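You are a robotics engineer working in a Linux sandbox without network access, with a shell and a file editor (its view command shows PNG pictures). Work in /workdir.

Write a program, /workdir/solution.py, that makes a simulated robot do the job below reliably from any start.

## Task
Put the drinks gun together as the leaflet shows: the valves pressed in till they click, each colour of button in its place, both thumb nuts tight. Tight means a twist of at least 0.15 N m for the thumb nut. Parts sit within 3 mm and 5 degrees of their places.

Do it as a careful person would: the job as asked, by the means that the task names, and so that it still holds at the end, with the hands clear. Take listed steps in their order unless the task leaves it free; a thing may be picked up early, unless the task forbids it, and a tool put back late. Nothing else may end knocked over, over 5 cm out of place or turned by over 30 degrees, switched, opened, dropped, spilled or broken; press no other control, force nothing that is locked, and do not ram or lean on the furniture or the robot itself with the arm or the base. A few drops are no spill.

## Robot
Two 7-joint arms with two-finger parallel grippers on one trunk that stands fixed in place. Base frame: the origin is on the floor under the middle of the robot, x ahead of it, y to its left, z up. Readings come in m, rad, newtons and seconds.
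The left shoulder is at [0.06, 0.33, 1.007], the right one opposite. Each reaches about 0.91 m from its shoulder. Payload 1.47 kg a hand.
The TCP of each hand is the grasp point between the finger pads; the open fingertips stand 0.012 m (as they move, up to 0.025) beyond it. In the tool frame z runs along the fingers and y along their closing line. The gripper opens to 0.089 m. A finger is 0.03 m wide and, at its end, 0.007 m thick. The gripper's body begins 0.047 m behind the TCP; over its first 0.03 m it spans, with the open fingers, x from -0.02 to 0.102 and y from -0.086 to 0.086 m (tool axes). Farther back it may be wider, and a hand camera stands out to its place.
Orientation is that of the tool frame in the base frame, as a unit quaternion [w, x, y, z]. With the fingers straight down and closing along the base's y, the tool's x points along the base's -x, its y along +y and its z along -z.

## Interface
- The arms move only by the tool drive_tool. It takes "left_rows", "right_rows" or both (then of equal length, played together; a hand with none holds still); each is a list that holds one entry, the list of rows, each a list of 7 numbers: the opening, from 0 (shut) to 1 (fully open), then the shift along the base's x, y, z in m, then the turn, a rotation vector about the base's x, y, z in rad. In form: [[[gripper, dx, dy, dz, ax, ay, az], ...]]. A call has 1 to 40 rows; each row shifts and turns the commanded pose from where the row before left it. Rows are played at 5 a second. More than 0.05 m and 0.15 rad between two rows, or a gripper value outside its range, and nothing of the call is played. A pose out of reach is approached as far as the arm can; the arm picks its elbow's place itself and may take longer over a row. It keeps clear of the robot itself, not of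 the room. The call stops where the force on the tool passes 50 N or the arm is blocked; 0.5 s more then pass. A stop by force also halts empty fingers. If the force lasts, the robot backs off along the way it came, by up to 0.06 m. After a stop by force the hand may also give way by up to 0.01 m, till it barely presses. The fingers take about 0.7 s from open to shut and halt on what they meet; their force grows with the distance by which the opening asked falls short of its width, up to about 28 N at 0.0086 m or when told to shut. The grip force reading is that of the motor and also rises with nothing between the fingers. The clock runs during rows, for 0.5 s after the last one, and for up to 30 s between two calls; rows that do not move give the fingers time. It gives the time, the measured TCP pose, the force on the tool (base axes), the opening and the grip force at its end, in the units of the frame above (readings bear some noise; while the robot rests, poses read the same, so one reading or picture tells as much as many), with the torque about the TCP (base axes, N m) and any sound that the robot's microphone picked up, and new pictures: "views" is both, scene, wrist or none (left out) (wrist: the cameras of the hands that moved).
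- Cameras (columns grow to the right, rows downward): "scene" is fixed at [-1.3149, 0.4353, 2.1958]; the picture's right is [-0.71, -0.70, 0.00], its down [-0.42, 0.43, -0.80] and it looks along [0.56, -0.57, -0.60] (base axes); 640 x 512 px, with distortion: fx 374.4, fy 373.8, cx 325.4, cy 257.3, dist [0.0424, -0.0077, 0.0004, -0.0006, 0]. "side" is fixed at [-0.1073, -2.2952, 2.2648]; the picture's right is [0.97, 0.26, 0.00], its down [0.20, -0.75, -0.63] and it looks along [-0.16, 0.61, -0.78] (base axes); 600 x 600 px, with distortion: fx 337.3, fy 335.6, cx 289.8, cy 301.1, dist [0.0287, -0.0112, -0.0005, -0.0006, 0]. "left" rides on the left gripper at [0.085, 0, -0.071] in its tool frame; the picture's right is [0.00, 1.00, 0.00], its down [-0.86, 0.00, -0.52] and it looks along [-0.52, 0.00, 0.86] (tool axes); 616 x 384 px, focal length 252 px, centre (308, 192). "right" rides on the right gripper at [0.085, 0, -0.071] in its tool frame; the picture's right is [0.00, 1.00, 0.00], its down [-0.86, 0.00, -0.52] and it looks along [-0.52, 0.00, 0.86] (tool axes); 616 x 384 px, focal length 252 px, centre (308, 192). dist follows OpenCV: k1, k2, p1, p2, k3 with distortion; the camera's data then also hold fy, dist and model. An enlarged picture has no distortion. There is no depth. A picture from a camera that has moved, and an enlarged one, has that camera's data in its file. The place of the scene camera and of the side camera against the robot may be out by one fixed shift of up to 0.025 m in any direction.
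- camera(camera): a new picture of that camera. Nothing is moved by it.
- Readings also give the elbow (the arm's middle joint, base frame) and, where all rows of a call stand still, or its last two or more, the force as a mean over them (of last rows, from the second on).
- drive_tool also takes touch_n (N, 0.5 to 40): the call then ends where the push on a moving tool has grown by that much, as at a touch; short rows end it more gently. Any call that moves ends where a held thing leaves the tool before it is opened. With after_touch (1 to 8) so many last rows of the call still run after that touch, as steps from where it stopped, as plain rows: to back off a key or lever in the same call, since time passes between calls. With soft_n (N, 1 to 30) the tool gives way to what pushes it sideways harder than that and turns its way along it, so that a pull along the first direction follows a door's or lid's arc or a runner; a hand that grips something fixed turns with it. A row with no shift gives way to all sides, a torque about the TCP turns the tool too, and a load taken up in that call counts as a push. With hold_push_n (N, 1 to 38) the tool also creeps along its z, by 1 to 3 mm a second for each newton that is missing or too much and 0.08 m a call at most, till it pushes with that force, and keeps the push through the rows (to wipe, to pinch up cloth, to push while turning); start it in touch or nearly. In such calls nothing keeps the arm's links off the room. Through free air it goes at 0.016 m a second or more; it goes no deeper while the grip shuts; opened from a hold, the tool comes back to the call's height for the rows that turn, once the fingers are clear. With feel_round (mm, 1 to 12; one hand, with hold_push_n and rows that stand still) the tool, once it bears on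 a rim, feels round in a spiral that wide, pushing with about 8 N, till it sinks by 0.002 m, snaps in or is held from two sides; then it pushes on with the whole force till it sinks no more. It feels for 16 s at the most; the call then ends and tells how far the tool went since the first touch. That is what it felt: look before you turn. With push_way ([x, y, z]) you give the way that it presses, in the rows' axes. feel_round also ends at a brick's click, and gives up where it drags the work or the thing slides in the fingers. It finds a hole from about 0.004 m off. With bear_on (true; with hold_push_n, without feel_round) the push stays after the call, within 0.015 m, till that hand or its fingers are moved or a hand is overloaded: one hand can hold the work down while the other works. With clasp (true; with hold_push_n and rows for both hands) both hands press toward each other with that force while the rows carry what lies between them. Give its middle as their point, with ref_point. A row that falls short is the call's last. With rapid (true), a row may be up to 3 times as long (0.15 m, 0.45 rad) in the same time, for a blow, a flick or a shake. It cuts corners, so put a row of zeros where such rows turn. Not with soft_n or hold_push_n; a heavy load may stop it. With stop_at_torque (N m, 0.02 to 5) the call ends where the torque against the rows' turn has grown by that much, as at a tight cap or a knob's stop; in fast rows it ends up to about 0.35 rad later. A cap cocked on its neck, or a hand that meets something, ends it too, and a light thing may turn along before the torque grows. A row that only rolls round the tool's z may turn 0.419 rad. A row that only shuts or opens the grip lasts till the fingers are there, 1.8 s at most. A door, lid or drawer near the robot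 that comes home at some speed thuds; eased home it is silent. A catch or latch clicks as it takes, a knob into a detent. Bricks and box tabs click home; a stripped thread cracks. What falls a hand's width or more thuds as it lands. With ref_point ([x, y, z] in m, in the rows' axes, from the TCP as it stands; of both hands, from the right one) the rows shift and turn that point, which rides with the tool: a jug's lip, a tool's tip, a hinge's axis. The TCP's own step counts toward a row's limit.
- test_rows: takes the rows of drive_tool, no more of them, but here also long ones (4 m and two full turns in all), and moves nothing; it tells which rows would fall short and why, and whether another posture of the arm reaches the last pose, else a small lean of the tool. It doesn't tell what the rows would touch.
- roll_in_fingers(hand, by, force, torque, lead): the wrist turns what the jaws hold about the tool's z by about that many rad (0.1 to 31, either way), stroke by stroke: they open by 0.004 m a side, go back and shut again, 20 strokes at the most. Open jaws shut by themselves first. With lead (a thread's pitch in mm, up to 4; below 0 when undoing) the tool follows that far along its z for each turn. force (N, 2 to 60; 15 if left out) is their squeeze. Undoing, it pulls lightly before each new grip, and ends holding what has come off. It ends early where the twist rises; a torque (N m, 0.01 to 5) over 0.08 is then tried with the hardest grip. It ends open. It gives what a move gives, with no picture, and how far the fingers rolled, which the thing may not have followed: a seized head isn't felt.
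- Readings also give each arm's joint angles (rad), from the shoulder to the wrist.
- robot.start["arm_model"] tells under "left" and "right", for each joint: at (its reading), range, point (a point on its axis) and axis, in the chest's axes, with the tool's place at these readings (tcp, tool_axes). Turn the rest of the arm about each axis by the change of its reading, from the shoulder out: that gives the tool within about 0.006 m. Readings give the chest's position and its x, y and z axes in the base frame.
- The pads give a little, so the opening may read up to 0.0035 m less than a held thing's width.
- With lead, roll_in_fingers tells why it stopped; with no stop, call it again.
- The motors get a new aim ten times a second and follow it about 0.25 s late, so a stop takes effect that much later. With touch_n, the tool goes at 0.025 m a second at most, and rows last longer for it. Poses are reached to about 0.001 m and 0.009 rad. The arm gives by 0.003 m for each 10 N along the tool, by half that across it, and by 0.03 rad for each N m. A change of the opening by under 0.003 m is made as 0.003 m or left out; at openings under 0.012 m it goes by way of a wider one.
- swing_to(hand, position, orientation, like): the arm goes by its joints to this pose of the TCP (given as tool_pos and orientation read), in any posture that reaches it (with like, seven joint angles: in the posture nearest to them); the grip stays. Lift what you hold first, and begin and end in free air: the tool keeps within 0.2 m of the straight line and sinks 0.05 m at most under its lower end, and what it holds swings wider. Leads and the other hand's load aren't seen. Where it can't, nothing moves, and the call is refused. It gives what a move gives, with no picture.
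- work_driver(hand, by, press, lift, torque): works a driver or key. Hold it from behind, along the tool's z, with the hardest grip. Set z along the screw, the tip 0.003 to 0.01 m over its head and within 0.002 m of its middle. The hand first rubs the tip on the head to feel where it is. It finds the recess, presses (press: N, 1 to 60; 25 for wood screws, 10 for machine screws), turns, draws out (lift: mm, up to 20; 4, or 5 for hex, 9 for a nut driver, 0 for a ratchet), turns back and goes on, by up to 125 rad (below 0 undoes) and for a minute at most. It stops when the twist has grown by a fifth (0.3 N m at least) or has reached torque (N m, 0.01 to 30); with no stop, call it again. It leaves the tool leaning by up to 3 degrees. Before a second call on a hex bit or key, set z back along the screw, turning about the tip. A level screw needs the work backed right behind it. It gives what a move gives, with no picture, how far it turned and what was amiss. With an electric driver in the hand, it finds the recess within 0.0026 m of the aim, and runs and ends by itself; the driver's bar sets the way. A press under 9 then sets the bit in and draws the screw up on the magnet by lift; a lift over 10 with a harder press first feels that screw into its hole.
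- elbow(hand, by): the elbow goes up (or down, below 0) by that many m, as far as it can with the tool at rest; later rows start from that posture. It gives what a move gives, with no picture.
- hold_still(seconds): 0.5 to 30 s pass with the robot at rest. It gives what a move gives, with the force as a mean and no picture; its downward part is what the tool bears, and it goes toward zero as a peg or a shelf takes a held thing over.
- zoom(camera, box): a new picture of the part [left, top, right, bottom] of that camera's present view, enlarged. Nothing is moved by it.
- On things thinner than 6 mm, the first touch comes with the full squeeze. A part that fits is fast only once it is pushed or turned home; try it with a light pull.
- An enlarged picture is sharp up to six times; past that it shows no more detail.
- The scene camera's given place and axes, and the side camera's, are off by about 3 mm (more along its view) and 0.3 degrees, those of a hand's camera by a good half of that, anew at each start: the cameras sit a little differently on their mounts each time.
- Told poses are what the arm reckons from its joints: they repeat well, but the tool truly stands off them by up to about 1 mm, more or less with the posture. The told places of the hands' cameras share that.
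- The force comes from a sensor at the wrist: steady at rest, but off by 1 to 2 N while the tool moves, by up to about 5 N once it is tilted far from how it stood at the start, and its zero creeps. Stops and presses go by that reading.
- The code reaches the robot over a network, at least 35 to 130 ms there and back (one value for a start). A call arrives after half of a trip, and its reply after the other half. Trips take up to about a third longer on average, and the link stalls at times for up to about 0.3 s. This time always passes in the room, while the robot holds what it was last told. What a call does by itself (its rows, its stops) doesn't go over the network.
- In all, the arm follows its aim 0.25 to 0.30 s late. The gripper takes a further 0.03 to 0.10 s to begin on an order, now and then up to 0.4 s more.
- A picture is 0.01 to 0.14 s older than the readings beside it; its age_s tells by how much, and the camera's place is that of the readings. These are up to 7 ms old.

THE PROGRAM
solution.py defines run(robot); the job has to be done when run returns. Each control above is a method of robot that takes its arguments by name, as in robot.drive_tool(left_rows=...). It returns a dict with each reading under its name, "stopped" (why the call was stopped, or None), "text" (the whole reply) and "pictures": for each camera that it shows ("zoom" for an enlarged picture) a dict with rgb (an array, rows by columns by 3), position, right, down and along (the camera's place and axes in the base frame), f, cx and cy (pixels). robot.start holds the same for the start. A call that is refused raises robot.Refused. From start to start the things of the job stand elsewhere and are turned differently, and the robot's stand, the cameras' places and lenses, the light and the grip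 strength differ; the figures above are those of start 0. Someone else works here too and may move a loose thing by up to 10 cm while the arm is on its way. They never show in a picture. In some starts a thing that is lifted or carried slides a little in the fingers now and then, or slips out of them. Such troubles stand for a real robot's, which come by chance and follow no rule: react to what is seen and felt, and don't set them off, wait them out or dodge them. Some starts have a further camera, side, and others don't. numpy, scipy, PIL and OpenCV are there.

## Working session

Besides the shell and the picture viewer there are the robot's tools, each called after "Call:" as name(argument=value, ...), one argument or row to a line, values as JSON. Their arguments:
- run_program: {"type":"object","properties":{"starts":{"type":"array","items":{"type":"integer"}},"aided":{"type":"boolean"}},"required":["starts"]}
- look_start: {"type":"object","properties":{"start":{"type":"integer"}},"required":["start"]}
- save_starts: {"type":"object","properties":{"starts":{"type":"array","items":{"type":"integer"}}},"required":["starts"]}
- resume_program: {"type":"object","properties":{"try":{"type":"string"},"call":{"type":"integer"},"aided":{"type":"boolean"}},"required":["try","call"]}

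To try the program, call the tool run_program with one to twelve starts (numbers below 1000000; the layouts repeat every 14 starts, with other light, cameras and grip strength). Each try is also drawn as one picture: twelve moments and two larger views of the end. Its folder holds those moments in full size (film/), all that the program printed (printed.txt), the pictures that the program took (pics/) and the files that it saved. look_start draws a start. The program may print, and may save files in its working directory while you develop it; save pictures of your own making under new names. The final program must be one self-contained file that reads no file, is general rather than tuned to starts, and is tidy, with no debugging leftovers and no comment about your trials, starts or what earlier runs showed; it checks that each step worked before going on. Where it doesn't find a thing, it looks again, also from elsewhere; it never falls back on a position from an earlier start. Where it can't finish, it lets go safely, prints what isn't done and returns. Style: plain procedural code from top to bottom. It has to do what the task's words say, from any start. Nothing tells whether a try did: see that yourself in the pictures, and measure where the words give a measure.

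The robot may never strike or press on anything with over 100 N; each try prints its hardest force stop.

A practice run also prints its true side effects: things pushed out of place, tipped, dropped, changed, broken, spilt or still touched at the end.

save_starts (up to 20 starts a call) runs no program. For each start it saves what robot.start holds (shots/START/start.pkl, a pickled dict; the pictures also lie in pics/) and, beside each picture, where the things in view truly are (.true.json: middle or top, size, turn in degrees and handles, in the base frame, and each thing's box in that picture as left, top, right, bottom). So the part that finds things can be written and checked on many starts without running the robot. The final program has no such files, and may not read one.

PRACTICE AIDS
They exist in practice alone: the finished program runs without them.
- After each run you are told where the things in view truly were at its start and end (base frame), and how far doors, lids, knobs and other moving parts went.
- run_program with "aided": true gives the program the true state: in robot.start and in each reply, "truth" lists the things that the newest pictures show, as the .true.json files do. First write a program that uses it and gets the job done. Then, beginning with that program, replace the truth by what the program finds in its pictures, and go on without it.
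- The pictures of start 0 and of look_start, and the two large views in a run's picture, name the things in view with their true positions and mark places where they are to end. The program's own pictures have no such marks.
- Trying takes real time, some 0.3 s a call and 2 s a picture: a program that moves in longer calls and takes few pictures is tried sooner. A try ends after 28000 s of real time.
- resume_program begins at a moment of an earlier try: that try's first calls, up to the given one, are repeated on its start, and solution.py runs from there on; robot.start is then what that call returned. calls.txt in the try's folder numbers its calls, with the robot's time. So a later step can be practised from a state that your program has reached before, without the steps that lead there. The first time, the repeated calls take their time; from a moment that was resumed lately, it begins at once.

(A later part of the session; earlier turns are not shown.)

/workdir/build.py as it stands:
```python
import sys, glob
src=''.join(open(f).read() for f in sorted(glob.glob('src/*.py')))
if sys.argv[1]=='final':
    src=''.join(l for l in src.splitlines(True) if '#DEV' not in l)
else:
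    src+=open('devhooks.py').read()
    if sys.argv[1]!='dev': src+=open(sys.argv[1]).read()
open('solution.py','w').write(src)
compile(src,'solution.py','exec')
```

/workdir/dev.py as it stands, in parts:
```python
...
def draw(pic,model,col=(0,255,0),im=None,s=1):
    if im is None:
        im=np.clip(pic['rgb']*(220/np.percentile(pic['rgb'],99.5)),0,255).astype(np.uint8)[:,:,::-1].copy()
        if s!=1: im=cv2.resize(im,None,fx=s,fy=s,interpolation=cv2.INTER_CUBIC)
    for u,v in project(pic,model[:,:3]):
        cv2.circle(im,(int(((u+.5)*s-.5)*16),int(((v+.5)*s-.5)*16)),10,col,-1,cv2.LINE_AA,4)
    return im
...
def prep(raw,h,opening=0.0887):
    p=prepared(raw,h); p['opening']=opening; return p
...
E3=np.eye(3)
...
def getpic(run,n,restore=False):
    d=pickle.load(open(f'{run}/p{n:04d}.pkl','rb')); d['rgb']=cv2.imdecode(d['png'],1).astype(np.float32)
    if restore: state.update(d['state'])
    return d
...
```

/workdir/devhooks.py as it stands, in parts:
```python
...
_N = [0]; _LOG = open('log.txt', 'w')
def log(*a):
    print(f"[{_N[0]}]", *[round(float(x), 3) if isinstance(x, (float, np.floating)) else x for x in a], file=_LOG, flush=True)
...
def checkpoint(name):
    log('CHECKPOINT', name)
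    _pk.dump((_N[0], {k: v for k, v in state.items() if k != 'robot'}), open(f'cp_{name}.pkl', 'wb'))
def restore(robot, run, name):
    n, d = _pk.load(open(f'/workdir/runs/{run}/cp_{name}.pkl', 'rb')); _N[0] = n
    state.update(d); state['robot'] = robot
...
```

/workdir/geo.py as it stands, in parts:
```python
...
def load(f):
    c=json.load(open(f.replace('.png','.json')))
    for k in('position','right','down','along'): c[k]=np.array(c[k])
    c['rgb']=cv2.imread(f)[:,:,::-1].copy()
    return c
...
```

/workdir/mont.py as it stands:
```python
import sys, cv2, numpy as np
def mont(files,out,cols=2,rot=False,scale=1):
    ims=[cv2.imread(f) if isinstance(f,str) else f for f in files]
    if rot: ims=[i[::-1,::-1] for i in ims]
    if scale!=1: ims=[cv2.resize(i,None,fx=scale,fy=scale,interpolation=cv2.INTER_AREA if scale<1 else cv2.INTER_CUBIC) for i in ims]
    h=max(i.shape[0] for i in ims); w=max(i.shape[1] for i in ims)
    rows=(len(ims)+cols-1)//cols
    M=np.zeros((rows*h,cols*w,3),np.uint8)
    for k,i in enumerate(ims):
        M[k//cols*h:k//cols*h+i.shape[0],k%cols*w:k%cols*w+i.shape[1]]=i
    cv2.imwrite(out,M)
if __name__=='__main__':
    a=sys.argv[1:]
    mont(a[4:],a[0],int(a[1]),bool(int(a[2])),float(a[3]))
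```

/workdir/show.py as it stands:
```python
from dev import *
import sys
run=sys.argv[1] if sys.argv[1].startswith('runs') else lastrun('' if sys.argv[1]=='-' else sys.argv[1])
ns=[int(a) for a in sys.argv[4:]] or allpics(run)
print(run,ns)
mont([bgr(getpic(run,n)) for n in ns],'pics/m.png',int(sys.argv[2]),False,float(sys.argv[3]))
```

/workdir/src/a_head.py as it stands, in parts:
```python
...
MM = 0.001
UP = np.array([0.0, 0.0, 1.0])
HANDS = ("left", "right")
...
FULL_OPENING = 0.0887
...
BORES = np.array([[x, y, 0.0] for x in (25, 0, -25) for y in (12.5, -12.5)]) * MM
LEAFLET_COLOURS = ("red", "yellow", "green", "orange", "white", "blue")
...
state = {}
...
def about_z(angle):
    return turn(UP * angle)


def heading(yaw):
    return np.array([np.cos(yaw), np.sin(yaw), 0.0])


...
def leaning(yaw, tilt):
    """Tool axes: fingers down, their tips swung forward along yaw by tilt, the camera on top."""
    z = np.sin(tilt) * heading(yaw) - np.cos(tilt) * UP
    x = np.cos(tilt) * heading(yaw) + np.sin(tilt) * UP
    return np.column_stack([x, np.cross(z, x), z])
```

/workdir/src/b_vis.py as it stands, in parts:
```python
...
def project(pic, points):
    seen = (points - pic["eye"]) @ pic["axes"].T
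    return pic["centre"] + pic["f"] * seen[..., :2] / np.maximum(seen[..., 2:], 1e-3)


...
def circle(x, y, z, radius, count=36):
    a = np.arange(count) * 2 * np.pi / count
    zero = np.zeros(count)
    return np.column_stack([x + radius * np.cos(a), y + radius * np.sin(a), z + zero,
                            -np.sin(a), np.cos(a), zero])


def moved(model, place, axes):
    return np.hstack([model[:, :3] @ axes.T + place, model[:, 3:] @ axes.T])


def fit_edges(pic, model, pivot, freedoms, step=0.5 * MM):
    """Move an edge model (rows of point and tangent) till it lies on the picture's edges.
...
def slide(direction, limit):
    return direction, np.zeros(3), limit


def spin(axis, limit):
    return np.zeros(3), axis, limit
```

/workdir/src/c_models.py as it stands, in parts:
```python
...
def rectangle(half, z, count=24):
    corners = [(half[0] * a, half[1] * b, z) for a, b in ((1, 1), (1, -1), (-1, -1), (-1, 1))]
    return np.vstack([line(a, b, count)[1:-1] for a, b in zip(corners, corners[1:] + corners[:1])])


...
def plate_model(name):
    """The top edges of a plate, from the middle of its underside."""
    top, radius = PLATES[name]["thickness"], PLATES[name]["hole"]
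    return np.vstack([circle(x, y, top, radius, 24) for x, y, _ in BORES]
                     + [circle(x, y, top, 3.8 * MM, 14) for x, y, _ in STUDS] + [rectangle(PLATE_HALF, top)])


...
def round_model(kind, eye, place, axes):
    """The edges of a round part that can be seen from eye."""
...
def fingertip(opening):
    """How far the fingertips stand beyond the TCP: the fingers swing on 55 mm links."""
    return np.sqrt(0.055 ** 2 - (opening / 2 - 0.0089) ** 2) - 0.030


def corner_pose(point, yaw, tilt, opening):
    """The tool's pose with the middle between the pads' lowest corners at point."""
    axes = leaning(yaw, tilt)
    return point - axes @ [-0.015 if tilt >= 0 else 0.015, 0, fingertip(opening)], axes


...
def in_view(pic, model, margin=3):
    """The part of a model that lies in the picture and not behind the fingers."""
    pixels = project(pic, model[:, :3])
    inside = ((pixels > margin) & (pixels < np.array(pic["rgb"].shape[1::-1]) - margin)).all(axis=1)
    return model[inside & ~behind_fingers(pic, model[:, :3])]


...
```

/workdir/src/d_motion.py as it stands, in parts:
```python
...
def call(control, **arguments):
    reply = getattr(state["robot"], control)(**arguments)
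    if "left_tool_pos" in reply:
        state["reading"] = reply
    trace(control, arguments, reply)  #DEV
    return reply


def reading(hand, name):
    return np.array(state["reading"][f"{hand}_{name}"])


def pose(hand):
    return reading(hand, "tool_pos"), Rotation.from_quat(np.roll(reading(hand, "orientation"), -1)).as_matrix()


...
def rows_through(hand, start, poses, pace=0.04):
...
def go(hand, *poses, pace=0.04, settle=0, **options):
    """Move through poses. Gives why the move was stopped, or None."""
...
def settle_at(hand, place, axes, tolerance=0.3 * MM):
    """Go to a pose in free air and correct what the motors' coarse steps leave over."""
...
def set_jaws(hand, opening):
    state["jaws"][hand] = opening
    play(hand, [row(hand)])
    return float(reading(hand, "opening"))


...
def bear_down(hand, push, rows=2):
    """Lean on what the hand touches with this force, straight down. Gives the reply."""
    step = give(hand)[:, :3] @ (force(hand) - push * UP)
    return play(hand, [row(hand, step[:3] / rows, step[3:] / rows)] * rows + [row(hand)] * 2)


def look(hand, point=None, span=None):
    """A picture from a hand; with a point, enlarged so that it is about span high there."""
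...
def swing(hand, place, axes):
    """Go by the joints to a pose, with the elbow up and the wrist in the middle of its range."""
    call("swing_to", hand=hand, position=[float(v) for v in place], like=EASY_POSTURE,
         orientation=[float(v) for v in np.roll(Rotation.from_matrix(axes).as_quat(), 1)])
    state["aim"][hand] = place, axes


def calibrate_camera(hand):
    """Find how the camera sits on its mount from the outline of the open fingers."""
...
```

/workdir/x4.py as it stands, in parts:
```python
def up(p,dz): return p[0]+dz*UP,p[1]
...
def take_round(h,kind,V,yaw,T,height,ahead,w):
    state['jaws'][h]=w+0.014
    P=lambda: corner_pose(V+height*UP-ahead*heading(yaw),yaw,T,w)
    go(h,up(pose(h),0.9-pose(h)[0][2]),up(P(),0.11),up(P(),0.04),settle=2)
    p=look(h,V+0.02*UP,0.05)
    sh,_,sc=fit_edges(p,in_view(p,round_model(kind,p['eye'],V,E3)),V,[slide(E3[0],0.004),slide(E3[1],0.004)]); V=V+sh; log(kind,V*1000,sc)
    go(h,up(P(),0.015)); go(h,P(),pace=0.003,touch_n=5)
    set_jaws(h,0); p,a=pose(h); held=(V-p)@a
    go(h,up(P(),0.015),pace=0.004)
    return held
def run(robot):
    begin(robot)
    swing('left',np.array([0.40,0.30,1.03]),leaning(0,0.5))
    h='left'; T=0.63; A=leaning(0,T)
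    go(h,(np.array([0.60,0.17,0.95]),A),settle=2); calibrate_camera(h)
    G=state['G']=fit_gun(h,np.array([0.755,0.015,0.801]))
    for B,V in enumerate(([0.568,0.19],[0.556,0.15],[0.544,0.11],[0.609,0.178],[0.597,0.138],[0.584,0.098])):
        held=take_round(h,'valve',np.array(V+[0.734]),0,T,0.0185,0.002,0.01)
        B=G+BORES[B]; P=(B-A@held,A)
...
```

View /workdir/pics/m.png

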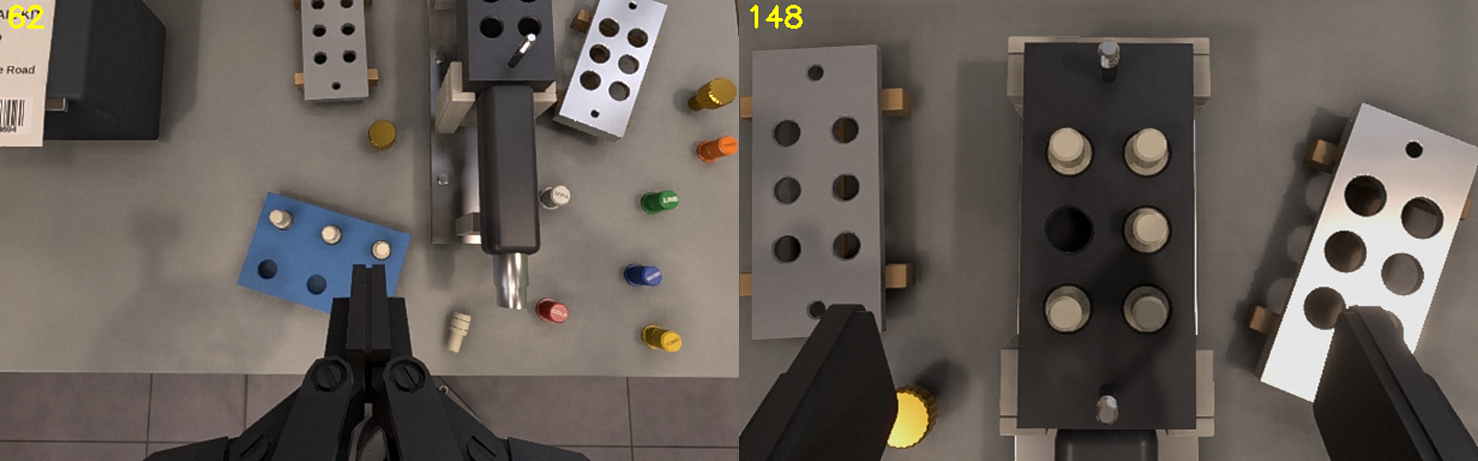

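```bash
cd /workdir; cat > t4.py <<'E'
from dev import *
BOX=[(0,0,63,28,-30,0),(-135,0,72,15,-28,0),(-218,0,12,9,-23,-5),(-55,0,120,42,-71,-65),(-50,0,14,34,-71,-12),(54,0,11,34,-71,-12)]
def wire(b):
    x,y,hx,hy,z0,z1=np.array(b)*MM
    e=[rectangle((hx,hy),z1,40),rectangle((hx,hy),z0,14)]
    m=np.vstack(e); m[:,:2]+=[x,y]; return m
G=np.array([0.7553,0.015,0.802])
ims=[]
d=pickle.load(open('data/s1.pkl','rb'))
st=pickle.load(open('shots/0/start.pkl','rb'))
ps=[getpic('runs/012_start0',62),prep(d['left_survey'],'left'),prep(d['right_survey'],'right'),prep(st['pictures']['right'],'right')]
for p in ps:
    s=4
    im=None
    for b,c in zip(BOX,[(0,255,0),(0,255,255),(255,0,255),(255,255,0),(0,0,255),(0,0,255)]):
        im=draw(p,moved(wire(b),G,E3),c,im,s)
    uv=project(p,G+np.array([[x,y,z] for x in(-.25,.08) for y in(-.06,.06) for z in(-.07,.02)]))*s
    lo=np.maximum(uv.min(0),0).astype(int); hi=uv.max(0).astype(int)
    c=im[lo[1]:hi[1],lo[0]:hi[0]]; c=cv2.resize(c,None,fx=900/c.shape[0],fy=900/c.shape[0]); ims.append(c)
cv2.imwrite('pics/m.png',np.hstack([c[:899] for c in ims]))
E
python3 t4.py
```

```text
(no output)
```

View /workdir/pics/m.png

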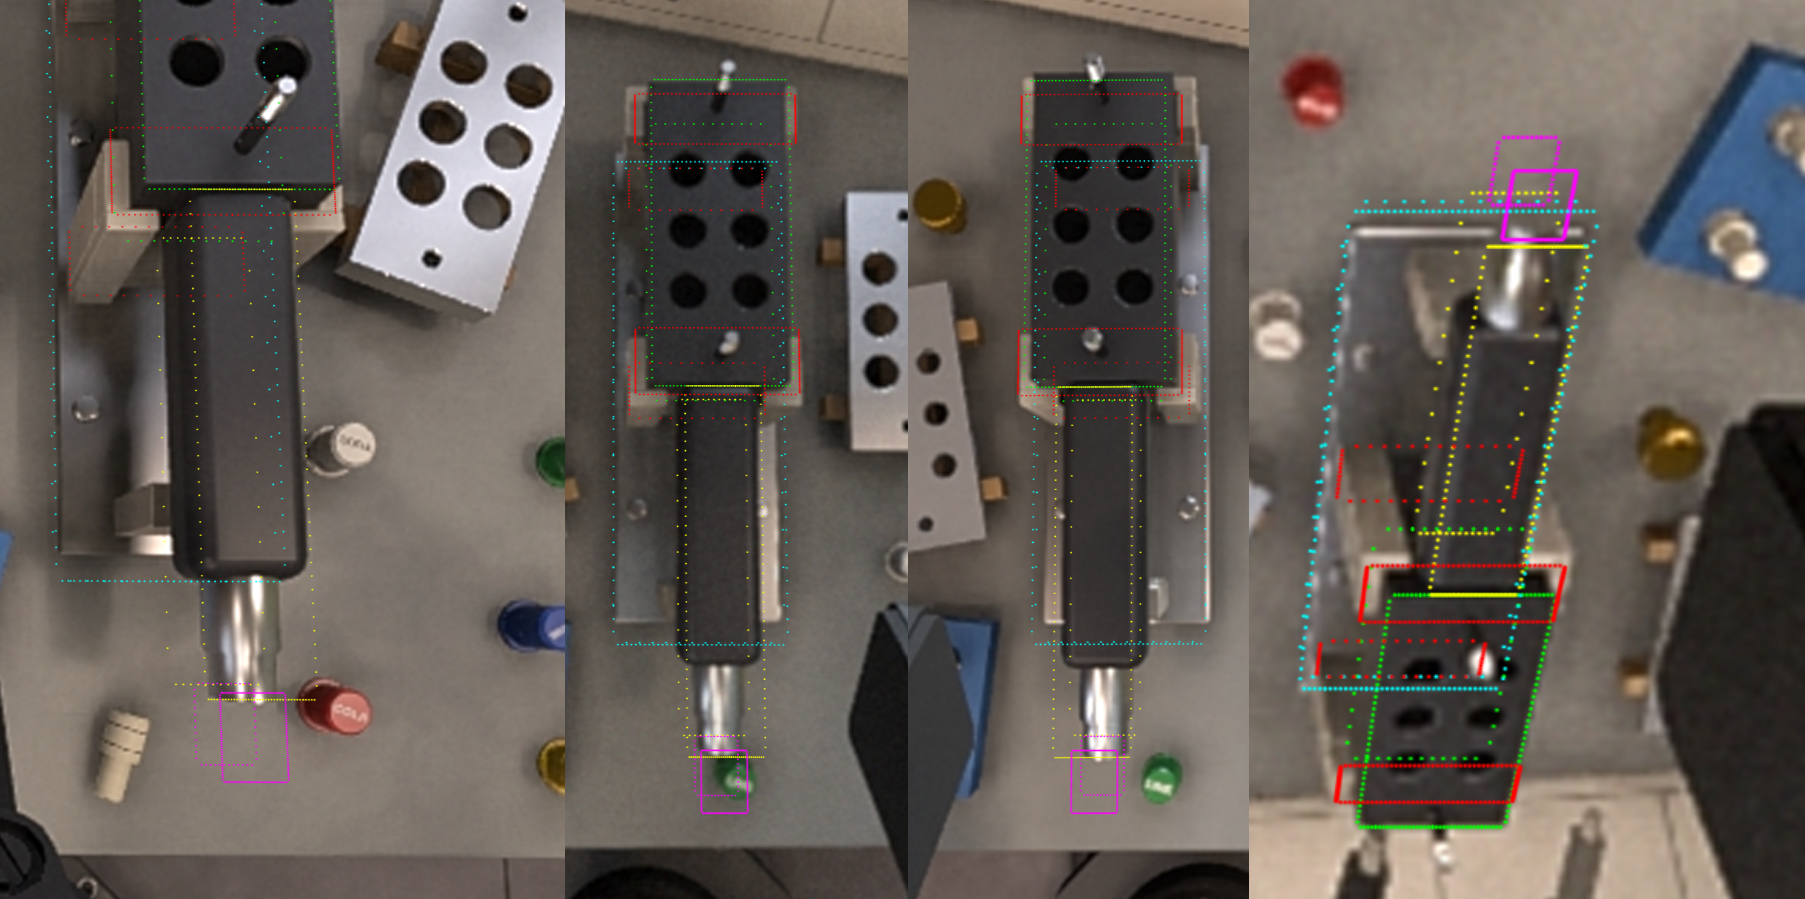

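```bash
cd /workdir; cp x4.py xlib.py; python3 - <<'E'
s=open('xlib.py').read()
s=s[:s.index('def run(robot)')]
s+='''
def seat_valve(h,held,B,T=0.63):
    A=leaning(0,T); P=(B-A@held,A)
    if go(h,up(pose(h),0.02),up(P,0.035),up(P,0.008)):
        look(h); return False
    settle_at(h,*up(P,0.004))
    state['rest_force'][h]=reading(h,'contact_force')
    go(h,up(P,-0.006),pace=0.001,touch_n=4); log('depth',(pose(h)[0]-P[0])*1000)
    for F in (8,13,17):
        r=bear_down(h,F); d=(pose(h)[0]-P[0])*1000; log('depth',d)
        if d[2]<-7.5: break
    bear_down(h,0)
    set_jaws(h,0.014)
    Q=corner_pose(B+0.017*UP,0,T,0)
    go(h,up(pose(h),0.02),pace=0.01); set_jaws(h,0)
    settle_at(h,*up(Q,0.012),tolerance=0.0006)
    go(h,up(Q,-0.002),pace=0.001,touch_n=4); log('top',(pose(h)[0]-Q[0])*1000)
    for F in (14,20,25,30,34,38):
        r=bear_down(h,F); log('top',(pose(h)[0]-Q[0])*1000)
        if 'heard' in r: break
    bear_down(h,0)
    go(h,up(pose(h),0.03),pace=0.01)
    return True
def tr(r,name):
    return [(t['centre'],t['yaw'],t['tilt']) for t in r.get('truth',[]) if name in t['name']]
'''
open('xlib.py','w').write(s)
s=open('build.py').read()
s=s.replace("src+=open(sys.argv[1]).read()","src+=''.join(open(a).read() for a in sys.argv[1:])")
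open('build.py','w').write(s)
E
cat > x5.py <<'E'
def run(robot):
    restore(robot,'012_start0','valves'); h='left'; G=state['G']
    t=1.0; yaw=-0.3; C=np.array([0.518,0.035,0.7368])
    state['jaws'][h]=0.028
    P=corner_pose(C+0.06*UP,yaw,0.63,0.01)
    go(h,up(pose(h),0.02),up(P,0.08),P,settle=2)
    p=look(h,C,0.06)
    ax=leaning(yaw,np.pi/2)@np.diag([1,-1,-1.]); 
    V=C-ax[:,2]*0.0155
    sh,R,sc=fit_edges(p,in_view(p,round_model('valve',p['eye'],V,ax)),C,[slide(E3[0],0.004),slide(E3[1],0.004),spin(UP,0.4)])
    ax=R@ax; C=C+sh; V=C-ax[:,2]*0.0155; u=ax[:,2]; yaw=np.arctan2(-u[1],-u[0]); log('lying',C*1000,u,sc)
    A=leaning(yaw,t)
    M=V+0.017*u; M[2]=0.73+0.002+0.015*np.sin(t)
    P=(M-A[:,2]*fingertip(0.01),A)
    go(h,(P[0]-0.04*A[:,2],A),(P[0]-0.015*A[:,2],A),settle=1); go(h,P,pace=0.003,touch_n=4)
    set_jaws(h,0); p,a=pose(h); held=(V-p)@a; look(h,C,0.06)
    go(h,up(P,0.01),pace=0.004)
    S=np.array([0.53,0.30,0.731]); A2=leaning(0.3,t-np.pi/2); Q=(S-A2@held,A2)
    mid=(np.array([0.51,0.04,0.84]),A)
    log(call('test_rows',left_rows=[rows_through(h,state['aim'][h],[mid,up(Q,0.06),up(Q,0.01)],0.1)])['text'])
    if go(h,mid,up(Q,0.06),up(Q,0.01),settle=1): look(h); return
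    go(h,up(Q,-0.003),pace=0.001,touch_n=2); log((pose(h)[0]-Q[0])*1000)
    look(h,S,0.06)
    set_jaws(h,0.026); go(h,up(Q,0.05),pace=0.01); go(h,(S+0.12*UP,leaning(0,0.63)))
    held=take_round(h,'valve',S*[1,1,0]+[0,0,0.73],0,0.63,0.0185,0.002,0.01)
    if seat_valve(h,held,G+BORES[2]): checkpoint('six')
E
python3 build.py xlib.py x5.py
```

```text
(no output)
```

Call:
resume_program(
  try="runs/012_start0",
  call=146,
)

```text
start 0: the program ran to its end; ended at 285 s after 45 calls; force stops 0; side effects: none; picture: runs/013_start0/film.png
truly, at the start (base frame, m): red button middle [0.535, -0.042, 0.738], turned -108.0 degrees; yellow button middle [0.514, -0.13, 0.738], turned -64.0 degrees; green button middle [0.626, -0.137, 0.738], turned -82.0 degrees; orange button middle [0.672, -0.19, 0.738], turned -81.0 degrees; white button middle [0.63, -0.049, 0.738], turned -108.0 degrees; blue button middle [0.564, -0.119, 0.738], turned -62.0 degrees; retainer plate middle [0.774, 0.139, 0.744], turned -87.0 degrees; face plate middle [0.744, -0.095, 0.747], turned -112.0 degrees; valve cartridge middle [0.568, 0.19, 0.749], turned -107.0 degrees; valve cartridge middle [0.556, 0.15, 0.749], turned -107.0 degrees; valve cartridge middle [0.544, 0.11, 0.749], turned -107.0 degrees; valve cartridge middle [0.609, 0.178, 0.749], turned -107.0 degrees; valve cartridge middle [0.597, 0.138, 0.749], turned -107.0 degrees; valve cartridge middle [0.584, 0.098, 0.749], turned -107.0 degrees; thumb nut middle [0.68, 0.097, 0.741], turned -66.0 degrees; thumb nut middle [0.716, -0.183, 0.741], turned -116.0 degrees
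truly, at the end (base frame, m): red button middle [0.535, -0.042, 0.738], turned -108.0 degrees; yellow button middle [0.514, -0.13, 0.738], turned -64.0 degrees; green button middle [0.626, -0.137, 0.738], turned -82.0 degrees; orange button middle [0.672, -0.19, 0.738], turned -81.0 degrees; white button middle [0.63, -0.049, 0.738], turned -108.0 degrees; blue button middle [0.564, -0.119, 0.738], turned -62.0 degrees; retainer plate middle [0.774, 0.139, 0.744], turned -87.0 degrees; face plate middle [0.744, -0.095, 0.747], turned -112.0 degrees; valve cartridge middle [0.78, 0.028, 0.803], turned -105.0 degrees; valve cartridge middle [0.78, 0.003, 0.803], turned -106.0 degrees; valve cartridge middle [0.748, 0.029, 0.813], turned 26.0 degrees; valve cartridge middle [0.755, 0.003, 0.803], turned -107.0 degrees; valve cartridge middle [0.73, 0.027, 0.803], turned -105.0 degrees; valve cartridge middle [0.73, 0.003, 0.803], turned -106.0 degrees; thumb nut middle [0.68, 0.097, 0.741], turned -66.0 degrees; thumb nut middle [0.716, -0.183, 0.741], turned -116.0 degrees
```

```bash
cd /workdir; ./L | grep -v miss | sed -E 's/ M \[[^]]*\]//' | cut -c1-200; python3 show.py - 2 0.9
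```

```text
[147] drive l 11 t 220.0 [515.5 36.3 825.7] F [-0.15, 0.23, -0.23] w 28.0 0.0 
[148] lying [518.04 35.56 736.8 ] [-0.96 0.29 0. ] 0.495
[149] drive l 6 t 222.4 [484.2 46.5 766.6] F [0.0, 0.0, 0.0] w 28.0 0.0 
[150] drive l 6 {'touch_n': 4} t 224.2 [496.2 42.7 758.2] F [-0.1, 0.1, 0.2] w 28.0 0.0 
[151] drive l 1 t 225.5 [496.2 42.8 758.1] F [0.1, 0.03, 0.18] w 10.0 27.3 
[153] drive l 3 t 226.8 [496.4 43. 768.1] F [0.3, 0.1, -0.3] w 10.0 28.4 
[154] test ['every row is in reach', "{'every row is in reach': ''}"]
[154] every row is in reach
[155] drive l 19 t 232.3 [554.7 307.5 790.5] F [-9.3, 0.7, 21.5] w 10.0 28.1 
[156] drive l 14 {'touch_n': 2} t 233.5 [555.1 307.3 790.6] F [-0.2, 0.0, 2.3] w 10.0 27.8 stopped in row 3 (left hand): touch
[156] [ 4.92 0.5 21.09]
[158] drive l 1 t 234.6 [555.5 307.1 790.1] F [-2.17, 0.47, 3.93] w 25.5 0.2 
[159] drive l 3 t 236.0 [549.9 307.1 818.7] F [0.0, 0.2, -0.1] w 25.5 0.0 
[160] drive l 11 t 239.3 [530.8 300.6 850.6] F [0.1, -0.2, 0.5] w 25.5 0.1 
[161] drive l 7 t 242.3 [526. 300. 816.5] F [0.37, 0.13, -0.82] w 25.5 0.0 
[162] valve [534.14 302.35 730. ] 0.145
[163] drive l 1 t 244.1 [530.2 302.5 793. ] F [0.3, 0.2, 0.0] w 25.5 0.0 
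[164] drive l 6 {'touch_n': 5} t 246.0 [530.1 302.4 778. ] F [0.1, 0.1, 0.3] w 25.5 0.1 
[165] drive l 1 t 247.0 [530.2 302.4 777. ] F [0.13, 0.18, 0.16] w 10.0 28.7 
[166] drive l 4 t 248.5 [530.3 302.7 791.8] F [0.2, -0.1, -0.2] w 10.0 27.9 
[167] drive l 11 t 251.4 [751.7 27.9 856.3] F [0.2, 0.1, 0.0] w 10.0 27.7 
[168] drive l 2 t 252.5 [751.6 28.1 853.3] F [0.1, 0.1, -0.1] w 10.0 28.1 
[169] drive l 2 t 253.5 [751.4 28.2 852.5] F [0.4, 0.1, 0.1] w 10.0 27.9 
[170] drive l 2 t 254.6 [751. 29. 852.3] F [0.0, -0.1, -0.1] w 10.0 27.3 
[171] drive l 2 t 255.6 [751.1 27.6 852.3] F [0.2, 0.1, 0.1] w 10.0 28.5 
[172] drive l 10 {'touch_n': 4} t 257.4 [751.1 27.1 851.2] F [0.3, 0.0, 0.6] w 10.0 28.1 stopped in row 6 (left hand): touch
[172] depth [ 0.11 -0.75 2.73]
[173] drive l 4 t 258.9 [750.6 27.3 851.1] F [-0.82, 0.24, 7.93] w 10.0 28.0 
[173] depth [-0.39 -0.55 2.63]
[174] drive l 4 t 260.3 [750. 27.6 850.7] F [0.37, -1.09, 12.45] w 10.0 27.4 
[174] depth [-0.99 -0.25 2.23]
[175] drive l 4 t 261.8 [750. 27.4 850.6] F [-1.01, 0.58, 17.22] w 10.0 27.9 
[175] depth [-0.99 -0.45 2.13]
[176] drive l 4 t 263.2 [749.6 27.5 850.6] F [0.2, -0.16, 1.06] w 10.0 27.7 
[177] drive l 1 t 264.6 [749.6 27.6 850.6] F [0.13, 0.01, 0.01] w 13.5 0.0 
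[178] drive l 2 t 265.6 [749.8 28.4 870.8] F [0.1, 0.0, -0.1] w 13.5 0.1 
[179] drive l 1 t 266.6 [749.8 28.2 870.8] F [0.0, -0.03, -0.13] w 0.0 23.0 
[180] drive l 3 t 267.9 [752.5 27.9 858.9] F [0.3, 0.1, 0.0] w 0.0 23.1 
[181] drive l 2 t 268.9 [753.9 28.1 858.5] F [-0.1, -0.1, -0.1] w 0.0 22.7 
[182] drive l 2 t 270.0 [753. 28.2 858.9] F [0.3, -0.2, 0.0] w 0.0 22.6 
[183] drive l 15 {'touch_n': 4} t 273.6 [753.4 28.3 844.4] F [0.0, 0.1, 0.1] w 0.0 23.2 
[183] top [ 0.18 0.61 -2.57]
[184] drive l 4 t 275.1 [753. 28.2 842.4] F [2.63, -0.61, 11.64] w 0.0 21.8 
[184] top [-0.22 0.51 -4.57]
[185] drive l 4 t 276.5 [754.7 28.4 841. ] F [2.95, -0.42, 18.31] w 0.0 22.3 
[185] top [ 1.48 0.71 -5.97]
[186] drive l 4 t 277.9 [755.5 28.2 840.1] F [3.31, -0.91, 23.01] w 0.0 22.2 
[186] top [ 2.28 0.51 -6.87]
[187] drive l 4 t 279.4 [758.8 30. 835.4] F [9.99, -3.02, 22.31] w 0.0 22.0 
[187] top [ 5.58 2.31 -11.57]
[188] drive l 4 t 280.8 [759. 29.9 835.3] F [0.42, -0.43, 33.45] w 0.0 21.7 
[188] top [ 5.78 2.21 -11.67]
[189] drive l 4 t 282.3 [759.1 29.9 835.2] F [-0.31, -0.05, 37.6] w 0.0 22.0 
[189] top [ 5.88 2.21 -11.77]
[190] drive l 4 t 283.7 [758.7 29.8 836.2] F [2.78, -0.7, 2.11] w 0.0 22.0 
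[191] drive l 4 t 285.2 [758.5 29.8 865.7] F [0.0, 0.1, 0.0] w 0.0 22.7 
[191] CHECKPOINT six
/workdir/runs/013_start0 [148, 152, 157, 162]
```

View /workdir/pics/m.png

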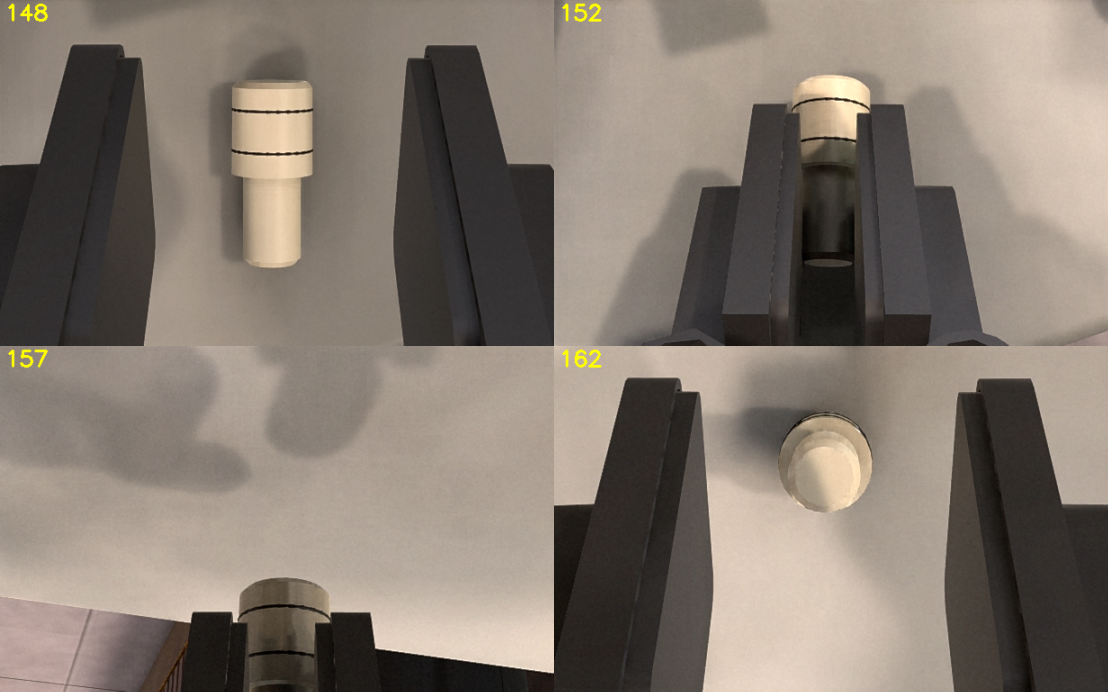

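```bash
cd /workdir; grep -E '^\[(153|155)\]' runs/013_start0/log.txt | cut -c1-260
```

```text
[153]   drive l 3  t 226.8 [496.4  43.  768.1] F [0.3, 0.1, -0.3] M [-0.05, -0.07, -0.05] w 10.0 28.4 j [ 0.69  0.41 -0.02  2.37 -2.62  0.66  2.94] 
[153]    miss [-0.2   0.86  0.05] [0.87 0.21 3.26]
[155]   drive l 19  t 232.3 [554.7 307.5 790.5] F [-9.3, 0.7, 21.5] M [0.68, -2.54, 0.46] w 10.0 28.1 j [-0.62  0.85  0.79  1.58 -0.38  1.39  0.59] 
[155]    miss [ 4.52  0.7  10.99] [ 28.29 -85.79  16.13]
```

```bash
cd /workdir; cat >> devhooks.py <<'E'
def restore_at(robot, run, name, n, **jaws):
    restore(robot, run, name); _N[0] = n; state['reading'] = robot.start
    for h in HANDS: state['aim'][h] = pose(h)
    state['jaws'].update(jaws)
E
sed -i 's/\[slide(E3\[0\],0.004),slide(E3\[1\],0.004)\]); V=V+sh/[slide(E3[0],0.009),slide(E3[1],0.009)]); V=V+sh/' xlib.py
cat >> xlib.py <<'E'
def take_plate(h,name,C,yaw,T,below):
    state['jaws'][h]=0.07
    P=lambda: corner_pose(C-below*UP-0.004*heading(yaw),yaw,T,0.054)
    go(h,up(pose(h),0.9-pose(h)[0][2]),up(P(),0.13),up(P(),0.075),settle=2)
    p=look(h,C,0.16)
    sh,R,sc=fit_edges(p,in_view(p,moved(plate_model(name),C,about_z(yaw))),C,[slide(E3[0],0.004),slide(E3[1],0.004),spin(UP,0.05)])
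    C=C+sh; yaw+=np.arctan2(R[1,0],R[0,0]); log(name,C*1000,yaw*57.3,sc)
    go(h,up(P(),0.025)); go(h,P(),pace=0.003,touch_n=5)
    set_jaws(h,0); p,a=pose(h); held=(C-p)@a,a.T@about_z(yaw)
    go(h,up(P(),0.015),pace=0.004)
    return held
def seat_plate(h,name,held,S,below):
    A=held[1].T; P=(S-A@held[0],A)
    if go(h,up(pose(h),0.10),up(P,0.04),up(P,0.03),settle=1): look(h); return False
    p=look(h,S+0.03*UP,0.15); t,a=pose(h); C=t+a@held[0]; ax=a@held[1]
    sh,R,sc=fit_edges(p,in_view(p,moved(plate_model(name),C,ax)),C,[slide(ax[:,0],0.002),slide(UP,0.003),spin(ax[:,1],0.03)]); log('inhand',sh*1000,Rotation.from_matrix(R).as_rotvec()*1000,sc)
    settle_at(h,*up(P,0.027))
    state['rest_force'][h]=reading(h,'contact_force')
    go(h,up(P,below+0.001),pace=0.001,touch_n=2); log('depth',(pose(h)[0]-P[0])*1000)
    look(h,S,0.15)
    set_jaws(h,0.062)
    go(h,up(pose(h),0.05),pace=0.01); look(h,S,0.15)
    return True
E
cat > x5.py <<'E'
def run(robot):
    restore_at(robot,'012_start0','valves',160,left=0.026); h='left'; G=state['G']
    held=take_round(h,'valve',np.array([0.529,0.3,0.73]),0,0.63,0.0185,0.002,0.01)
    if not seat_valve(h,held,G+BORES[2]): return
    checkpoint('six')
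    held=take_plate(h,'retainer',np.array([0.774,0.139,0.742]),0.05,0.63,0.004)
    if seat_plate(h,'retainer',held,G,0.004): checkpoint('retainer')
E
python3 build.py xlib.py x5.py
```

```text
(no output)
```

Call:
resume_program(
  try="runs/013_start0",
  call=160,
)

```text
start 0: the program ran to its end; ended at 303 s after 46 calls; force stops 0; side effects: none; picture: runs/014_start0/film.png
truly, at the start (base frame, m): red button middle [0.535, -0.042, 0.738], turned -108.0 degrees; yellow button middle [0.514, -0.13, 0.738], turned -64.0 degrees; green button middle [0.626, -0.137, 0.738], turned -82.0 degrees; orange button middle [0.672, -0.19, 0.738], turned -81.0 degrees; white button middle [0.63, -0.049, 0.738], turned -108.0 degrees; blue button middle [0.564, -0.119, 0.738], turned -62.0 degrees; retainer plate middle [0.774, 0.139, 0.744], turned -87.0 degrees; face plate middle [0.744, -0.095, 0.747], turned -112.0 degrees; valve cartridge middle [0.568, 0.19, 0.749], turned -107.0 degrees; valve cartridge middle [0.556, 0.15, 0.749], turned -107.0 degrees; valve cartridge middle [0.544, 0.11, 0.749], turned -107.0 degrees; valve cartridge middle [0.609, 0.178, 0.749], turned -107.0 degrees; valve cartridge middle [0.597, 0.138, 0.749], turned -107.0 degrees; valve cartridge middle [0.584, 0.098, 0.749], turned -107.0 degrees; thumb nut middle [0.68, 0.097, 0.741], turned -66.0 degrees; thumb nut middle [0.716, -0.183, 0.741], turned -116.0 degrees
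truly, at the end (base frame, m): red button middle [0.535, -0.042, 0.738], turned -108.0 degrees; yellow button middle [0.514, -0.13, 0.738], turned -64.0 degrees; green button middle [0.626, -0.137, 0.738], turned -82.0 degrees; orange button middle [0.672, -0.19, 0.738], turned -81.0 degrees; white button middle [0.63, -0.049, 0.738], turned -108.0 degrees; blue button middle [0.564, -0.119, 0.738], turned -62.0 degrees; retainer plate middle [0.754, 0.015, 0.806], turned -90.0 degrees; face plate middle [0.744, -0.095, 0.747], turned -112.0 degrees; valve cartridge middle [0.78, 0.028, 0.804], turned -105.0 degrees; valve cartridge middle [0.78, 0.003, 0.803], turned -106.0 degrees; valve cartridge middle [0.754, 0.028, 0.803], turned 30.0 degrees; valve cartridge middle [0.755, 0.003, 0.803], turned -107.0 degrees; valve cartridge middle [0.73, 0.028, 0.803], turned -105.0 degrees; valve cartridge middle [0.73, 0.003, 0.803], turned -106.0 degrees; thumb nut middle [0.68, 0.097, 0.741], turned -66.0 degrees; thumb nut middle [0.716, -0.183, 0.741], turned -116.0 degrees
```

```bash
cd /workdir; ./L | grep -v miss | sed -E 's/ M \[[^]]*\]//' | cut -c1-200 | tail -22; python3 show.py - 2 0.9
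```

```text
[186] top [-0.42 -0.19 -0.37]
[187] drive l 4 t 279.1 [752.6 27.5 847. ] F [0.24, 0.24, 1.48] w 0.0 21.8 
[188] drive l 4 t 280.5 [752.3 27.9 876.7] F [-0.1, 0.0, -0.1] w 0.0 22.7 
[188] CHECKPOINT six
[189] drive l 8 t 282.8 [769.2 139.6 839.7] F [0.19, 0.08, -0.02] w 70.0 0.0 
[190] retainer [773.88 139.96 742. ] 3.36 0.856
[191] drive l 2 t 284.2 [769.5 140.6 789.6] F [0.2, 0.0, 0.1] w 70.0 0.1 
[192] drive l 9 {'touch_n': 5} t 286.7 [769. 139.9 763.8] F [0.2, -0.1, 0.2] w 70.0 0.0 
[193] drive l 1 t 288.5 [769.2 140.2 765.1] F [-0.09, -0.07, 1.77] w 54.0 28.3 
[194] drive l 4 t 289.9 [769.3 140.6 779.6] F [0.0, -0.1, -0.2] w 54.0 28.1 
[195] drive l 9 t 292.4 [750.4 16.7 853.9] F [0.3, -0.1, -0.1] w 54.0 28.2 
[196] inhand [ 0.95 -0. -0.32] [ 0.1 36.24 -0.04] 0.74
[197] drive l 2 t 293.6 [750.9 16.5 850.6] F [0.0, -0.1, -0.1] w 54.0 28.1 
[198] drive l 2 t 294.6 [750.8 16.7 851.7] F [0.1, -0.2, -0.1] w 54.0 28.4 
[199] drive l 2 t 295.7 [750.8 15. 851.5] F [0.1, 0.1, -0.1] w 54.0 27.8 
[200] drive l 2 t 296.7 [750.8 15. 851.6] F [0.0, -0.2, -0.1] w 54.0 27.8 
[201] drive l 2 t 297.8 [750.9 16.4 851.6] F [0.2, -0.4, -0.1] w 54.0 27.8 
[202] drive l 23 {'touch_n': 2} t 299.4 [750.7 16.2 849.1] F [-0.2, -0.2, -0.4] w 54.0 27.6 stopped in row 5 (left hand): touch
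[202] depth [-0.05 0.5 24.48]
[204] drive l 1 t 300.5 [750.7 16.2 849.4] F [0.03, -0.2, -0.05] w 62.0 0.2 
[205] drive l 6 t 302.4 [750.8 16.4 900.1] F [0.2, -0.1, 0.2] w 62.0 0.1 
[206] CHECKPOINT retainer
/workdir/runs/014_start0 [162, 190, 196, 203, 206]
```

View /workdir/pics/m.png

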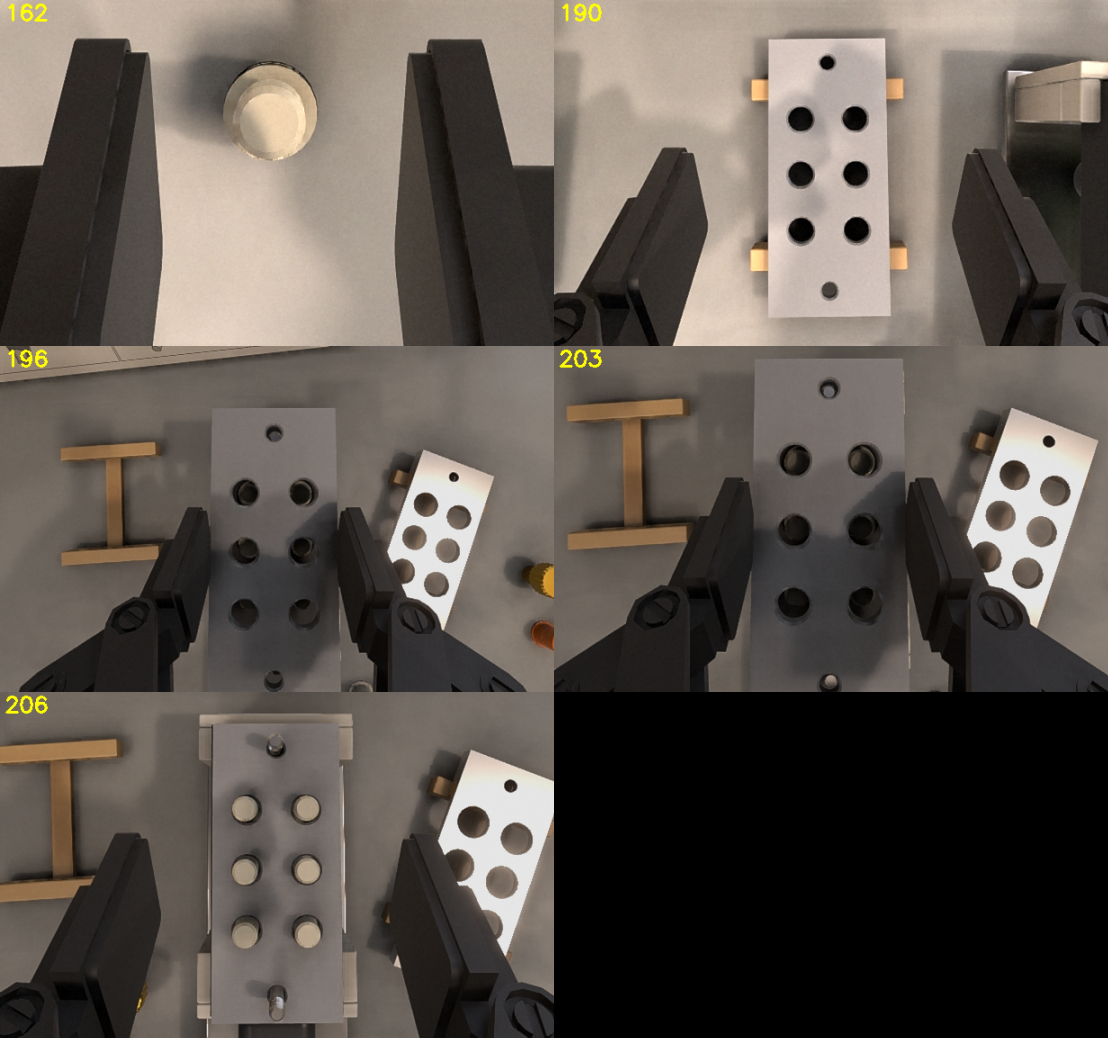

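```bash
cd /workdir; cat >> xlib.py <<'E'
def stems_model():
    return np.vstack([circle(x,y,0.0155,0.004,24) for x,y,_ in BORES]+[plate_model('retainer')])
def fit_built(h,G,model):
    state['jaws'][h]=FULL_OPENING; A=leaning(0,0.63)
    go(h,up(pose(h),0.92-pose(h)[0][2]),(G+[-0.035,0,0.085],A),settle=2)
    p=look(h,G,0.15)
    sh,R,sc=fit_edges(p,in_view(p,moved(model,G,E3)),G,[slide(E3[0],0.003),slide(E3[1],0.003),slide(E3[2],0.004),spin(UP,0.03)])
    G=G+sh; log('built',G*1000,sc,R[1,0]*57.3); return G
E
cat > x6.py <<'E'
def run(robot):
    restore(robot,'014_start0','retainer'); G=state['G']; G[2]=0.8035
    go('left',(np.array([0.62,0.15,1.0]),leaning(0,0.6)),(np.array([0.36,0.38,1.03]),leaning(0,0.5)))
    h='right'; swing(h,np.array([0.40,-0.30,1.03]),leaning(0,0.5))
    go(h,(np.array([0.60,-0.12,0.95]),leaning(0,0.63)),settle=2); calibrate_camera(h)
    G=fit_built(h,G,stems_model()); G[2]=0.8035; state['G']=G
    checkpoint('right')
    spots={'red':([0.535,-0.042],0.0),'yellow':([0.514,-0.13],0.3),'green':([0.626,-0.137],0.3),'orange':([0.672,-0.19],0.3),'white':([0.63,-0.049],0.7),'blue':([0.564,-0.119],0.3)}
    for i,c in enumerate(LEAFLET_COLOURS):
        V,yaw=spots[c]; T=0.66
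        held=take_round(h,'button',np.array(V+[0.73]),yaw,T,0.008,0.001,0.016)
        A=leaning(0.75,T); B=G+BORES[i]+0.0155*UP; P=(B-A@held,A)
        if go(h,(pose(h)[0]*[1,1,0]+[0,0,0.87],pose(h)[1]),up(P,0.02),up(P,0.008)): look(h); continue
        settle_at(h,*up(P,0.004)); look(h,B+0.01*UP,0.06)
        state['rest_force'][h]=reading(h,'contact_force')
        go(h,up(P,-0.013),pace=0.001,touch_n=3); log('depth',(pose(h)[0]-P[0])*1000)
        for F in (4,8,12) if i else (4,8,12,16,20):
            r=bear_down(h,F); d=(pose(h)[0]-P[0])*1000; log('depth',d)
        bear_down(h,0)
        set_jaws(h,0.020)
        go(h,up(pose(h),0.03),pace=0.01); look(h,B,0.06)
    checkpoint('buttons')
E
python3 build.py xlib.py x6.py
```

```text
(no output)
```

Call:
resume_program(
  try="runs/014_start0",
  call=206,
)

```text
start 0: the program ran to its end; ended at 481 s after 124 calls; force stops 0; side effects: none; picture: runs/015_start0/film.png
truly, at the start (base frame, m): red button middle [0.535, -0.042, 0.738], turned -108.0 degrees; yellow button middle [0.514, -0.13, 0.738], turned -64.0 degrees; green button middle [0.626, -0.137, 0.738], turned -82.0 degrees; orange button middle [0.672, -0.19, 0.738], turned -81.0 degrees; white button middle [0.63, -0.049, 0.738], turned -108.0 degrees; blue button middle [0.564, -0.119, 0.738], turned -62.0 degrees; retainer plate middle [0.774, 0.139, 0.744], turned -87.0 degrees; face plate middle [0.744, -0.095, 0.747], turned -112.0 degrees; valve cartridge middle [0.568, 0.19, 0.749], turned -107.0 degrees; valve cartridge middle [0.556, 0.15, 0.749], turned -107.0 degrees; valve cartridge middle [0.544, 0.11, 0.749], turned -107.0 degrees; valve cartridge middle [0.609, 0.178, 0.749], turned -107.0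 degrees; valve cartridge middle [0.597, 0.138, 0.749], turned -107.0 degrees; valve cartridge middle [0.584, 0.098, 0.749], turned -107.0 degrees; thumb nut middle [0.68, 0.097, 0.741], turned -66.0 degrees; thumb nut middle [0.716, -0.183, 0.741], turned -116.0 degrees
truly, at the end (base frame, m): red button middle [0.779, 0.028, 0.819], turned -64.0 degrees; yellow button middle [0.78, 0.002, 0.819], turned -38.0 degrees; green button middle [0.754, 0.027, 0.819], turned -58.0 degrees; orange button middle [0.754, 0.003, 0.819], turned -56.0 degrees; white button middle [0.729, 0.028, 0.819], turned -106.0 degrees; blue button middle [0.73, 0.003, 0.819], turned -36.0 degrees; retainer plate middle [0.755, 0.015, 0.806], turned -90.0 degrees; face plate middle [0.744, -0.095, 0.747], turned -112.0 degrees; valve cartridge middle [0.755, 0.028, 0.803], turned 30.0 degrees; thumb nut middle [0.68, 0.097, 0.741], turned -66.0 degrees; drinks gun middle [0.682, 0.015, 0.785], turned -90.0 degrees; plate rest middle [0.744, -0.095, 0.736], turned -112.0 degrees; plate rest middle [0.774, 0.139, 0.736], turned -87.0 degrees; valve rack middle [0.576, 0.144, 0.737], turned -107.0 degrees; leaflet middle [0.987, 0.045, 0.863], turned -84.0 degrees; shipping label middle [0.698, 0.355, 0.805], turned -90.0 degrees
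```

```bash
cd /workdir; ./L | grep -E 'depth|top|heard|button|built|mount|CHECK|left the|reach' | sed -E 's/drive.* F /F /; s/ M .* w / w /' | cut -c1-150 | tr '\n' ';' | sed 's/;\(\[[0-9]*\] button\)/\n\1/g'; echo; python3 show.py - 4 0.6
```

```text
[210] mount right [ 85.15 0.31 -69.43] 0.702;[212] built [753.55 14.8 803.85] 0.647 -0.0;[212] CHECKPOINT right
[214] button [534.3 -42.29 730. ] 0.616;[226] F [-0.5, 0.0, 1.0] w 16.0 27.6 stopped in row 16 (right hand): touch;[226] depth [ 0.07 0.2 -8.08];[227] depth [-0.23 0.2 -8.08];[228] depth [-0.23 0.2 -8.08];[229] depth [-0.33 0. -8.18];[230] depth [-0.43 0.2 -8.48];[231] depth [-0.03 0.4 -8.68]
[237] button [ 512.95 -129.24 730. ] 0.542;[249] F [1.0, 0.0, 1.0] w 15.5 28.0 stopped in row 11 (right hand): touch;[249] depth [-0.13 -0.33 -3.41];[250] depth [-0.43 -0.83 -6.61];[251] depth [ 0.07 -0.53 -8.11];[252] depth [ 0.17 -0.43 -8.21]
[258] button [ 625.46 -137.04 730. ] 0.557;[268] F [1.2, -0.4, 0.8] w 15.5 28.4 stopped in row 15 (right hand): touch;[268] depth [-0.44 0.26 -8.17];[269] depth [-0.54 0.06 -8.17];[270] depth [-0.44 -0.14 -8.17];[271] depth [-0.44 -0.14 -8.27]
[277] button [ 671.38 -189.5 730. ] 0.595;[289] F [-0.1, -0.2, 0.6] w 15.5 28.1 stopped in row 18 (right hand): touch;[289] depth [ 0.04 0.04 -8.21];[290] depth [ 0.04 0.04 -8.21];[291] depth [-0.16 -0.06 -8.31];[292] depth [ 0.14 -0.06 -8.31]
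[298] button [628.98 -48.99 730. ] 0.495;[306] F [0.2, -0.1, 0.8] w 15.5 27.6 stopped in row 18 (right hand): touch;[306] depth [-0.27 0.49 -8.38];[307] depth [-0.37 0.39 -8.38];[308] depth [-0.27 0.39 -8.38];[309] depth [-0.37 0.49 -8.48]
[315] button [ 563.7 -118.45 730. ] 0.547;[323] F [0.0, 0.3, 0.9] w 15.5 27.8 stopped in row 18 (right hand): touch;[323] depth [ 0.3 -0.22 -8.3 ];[324] depth [ 0.4 0.08 -8.3 ];[325] depth [ 0.2 -0.02 -8.4 ];[326] depth [ 0.2 -0.12 -8.4 ];[330] CHECKPOINT buttons;
/workdir/runs/015_start0 [210, 212, 214, 225, 235, 237, 248, 256, 258, 267, 275, 277, 288, 296, 298, 305, 313, 315, 322, 330]
```

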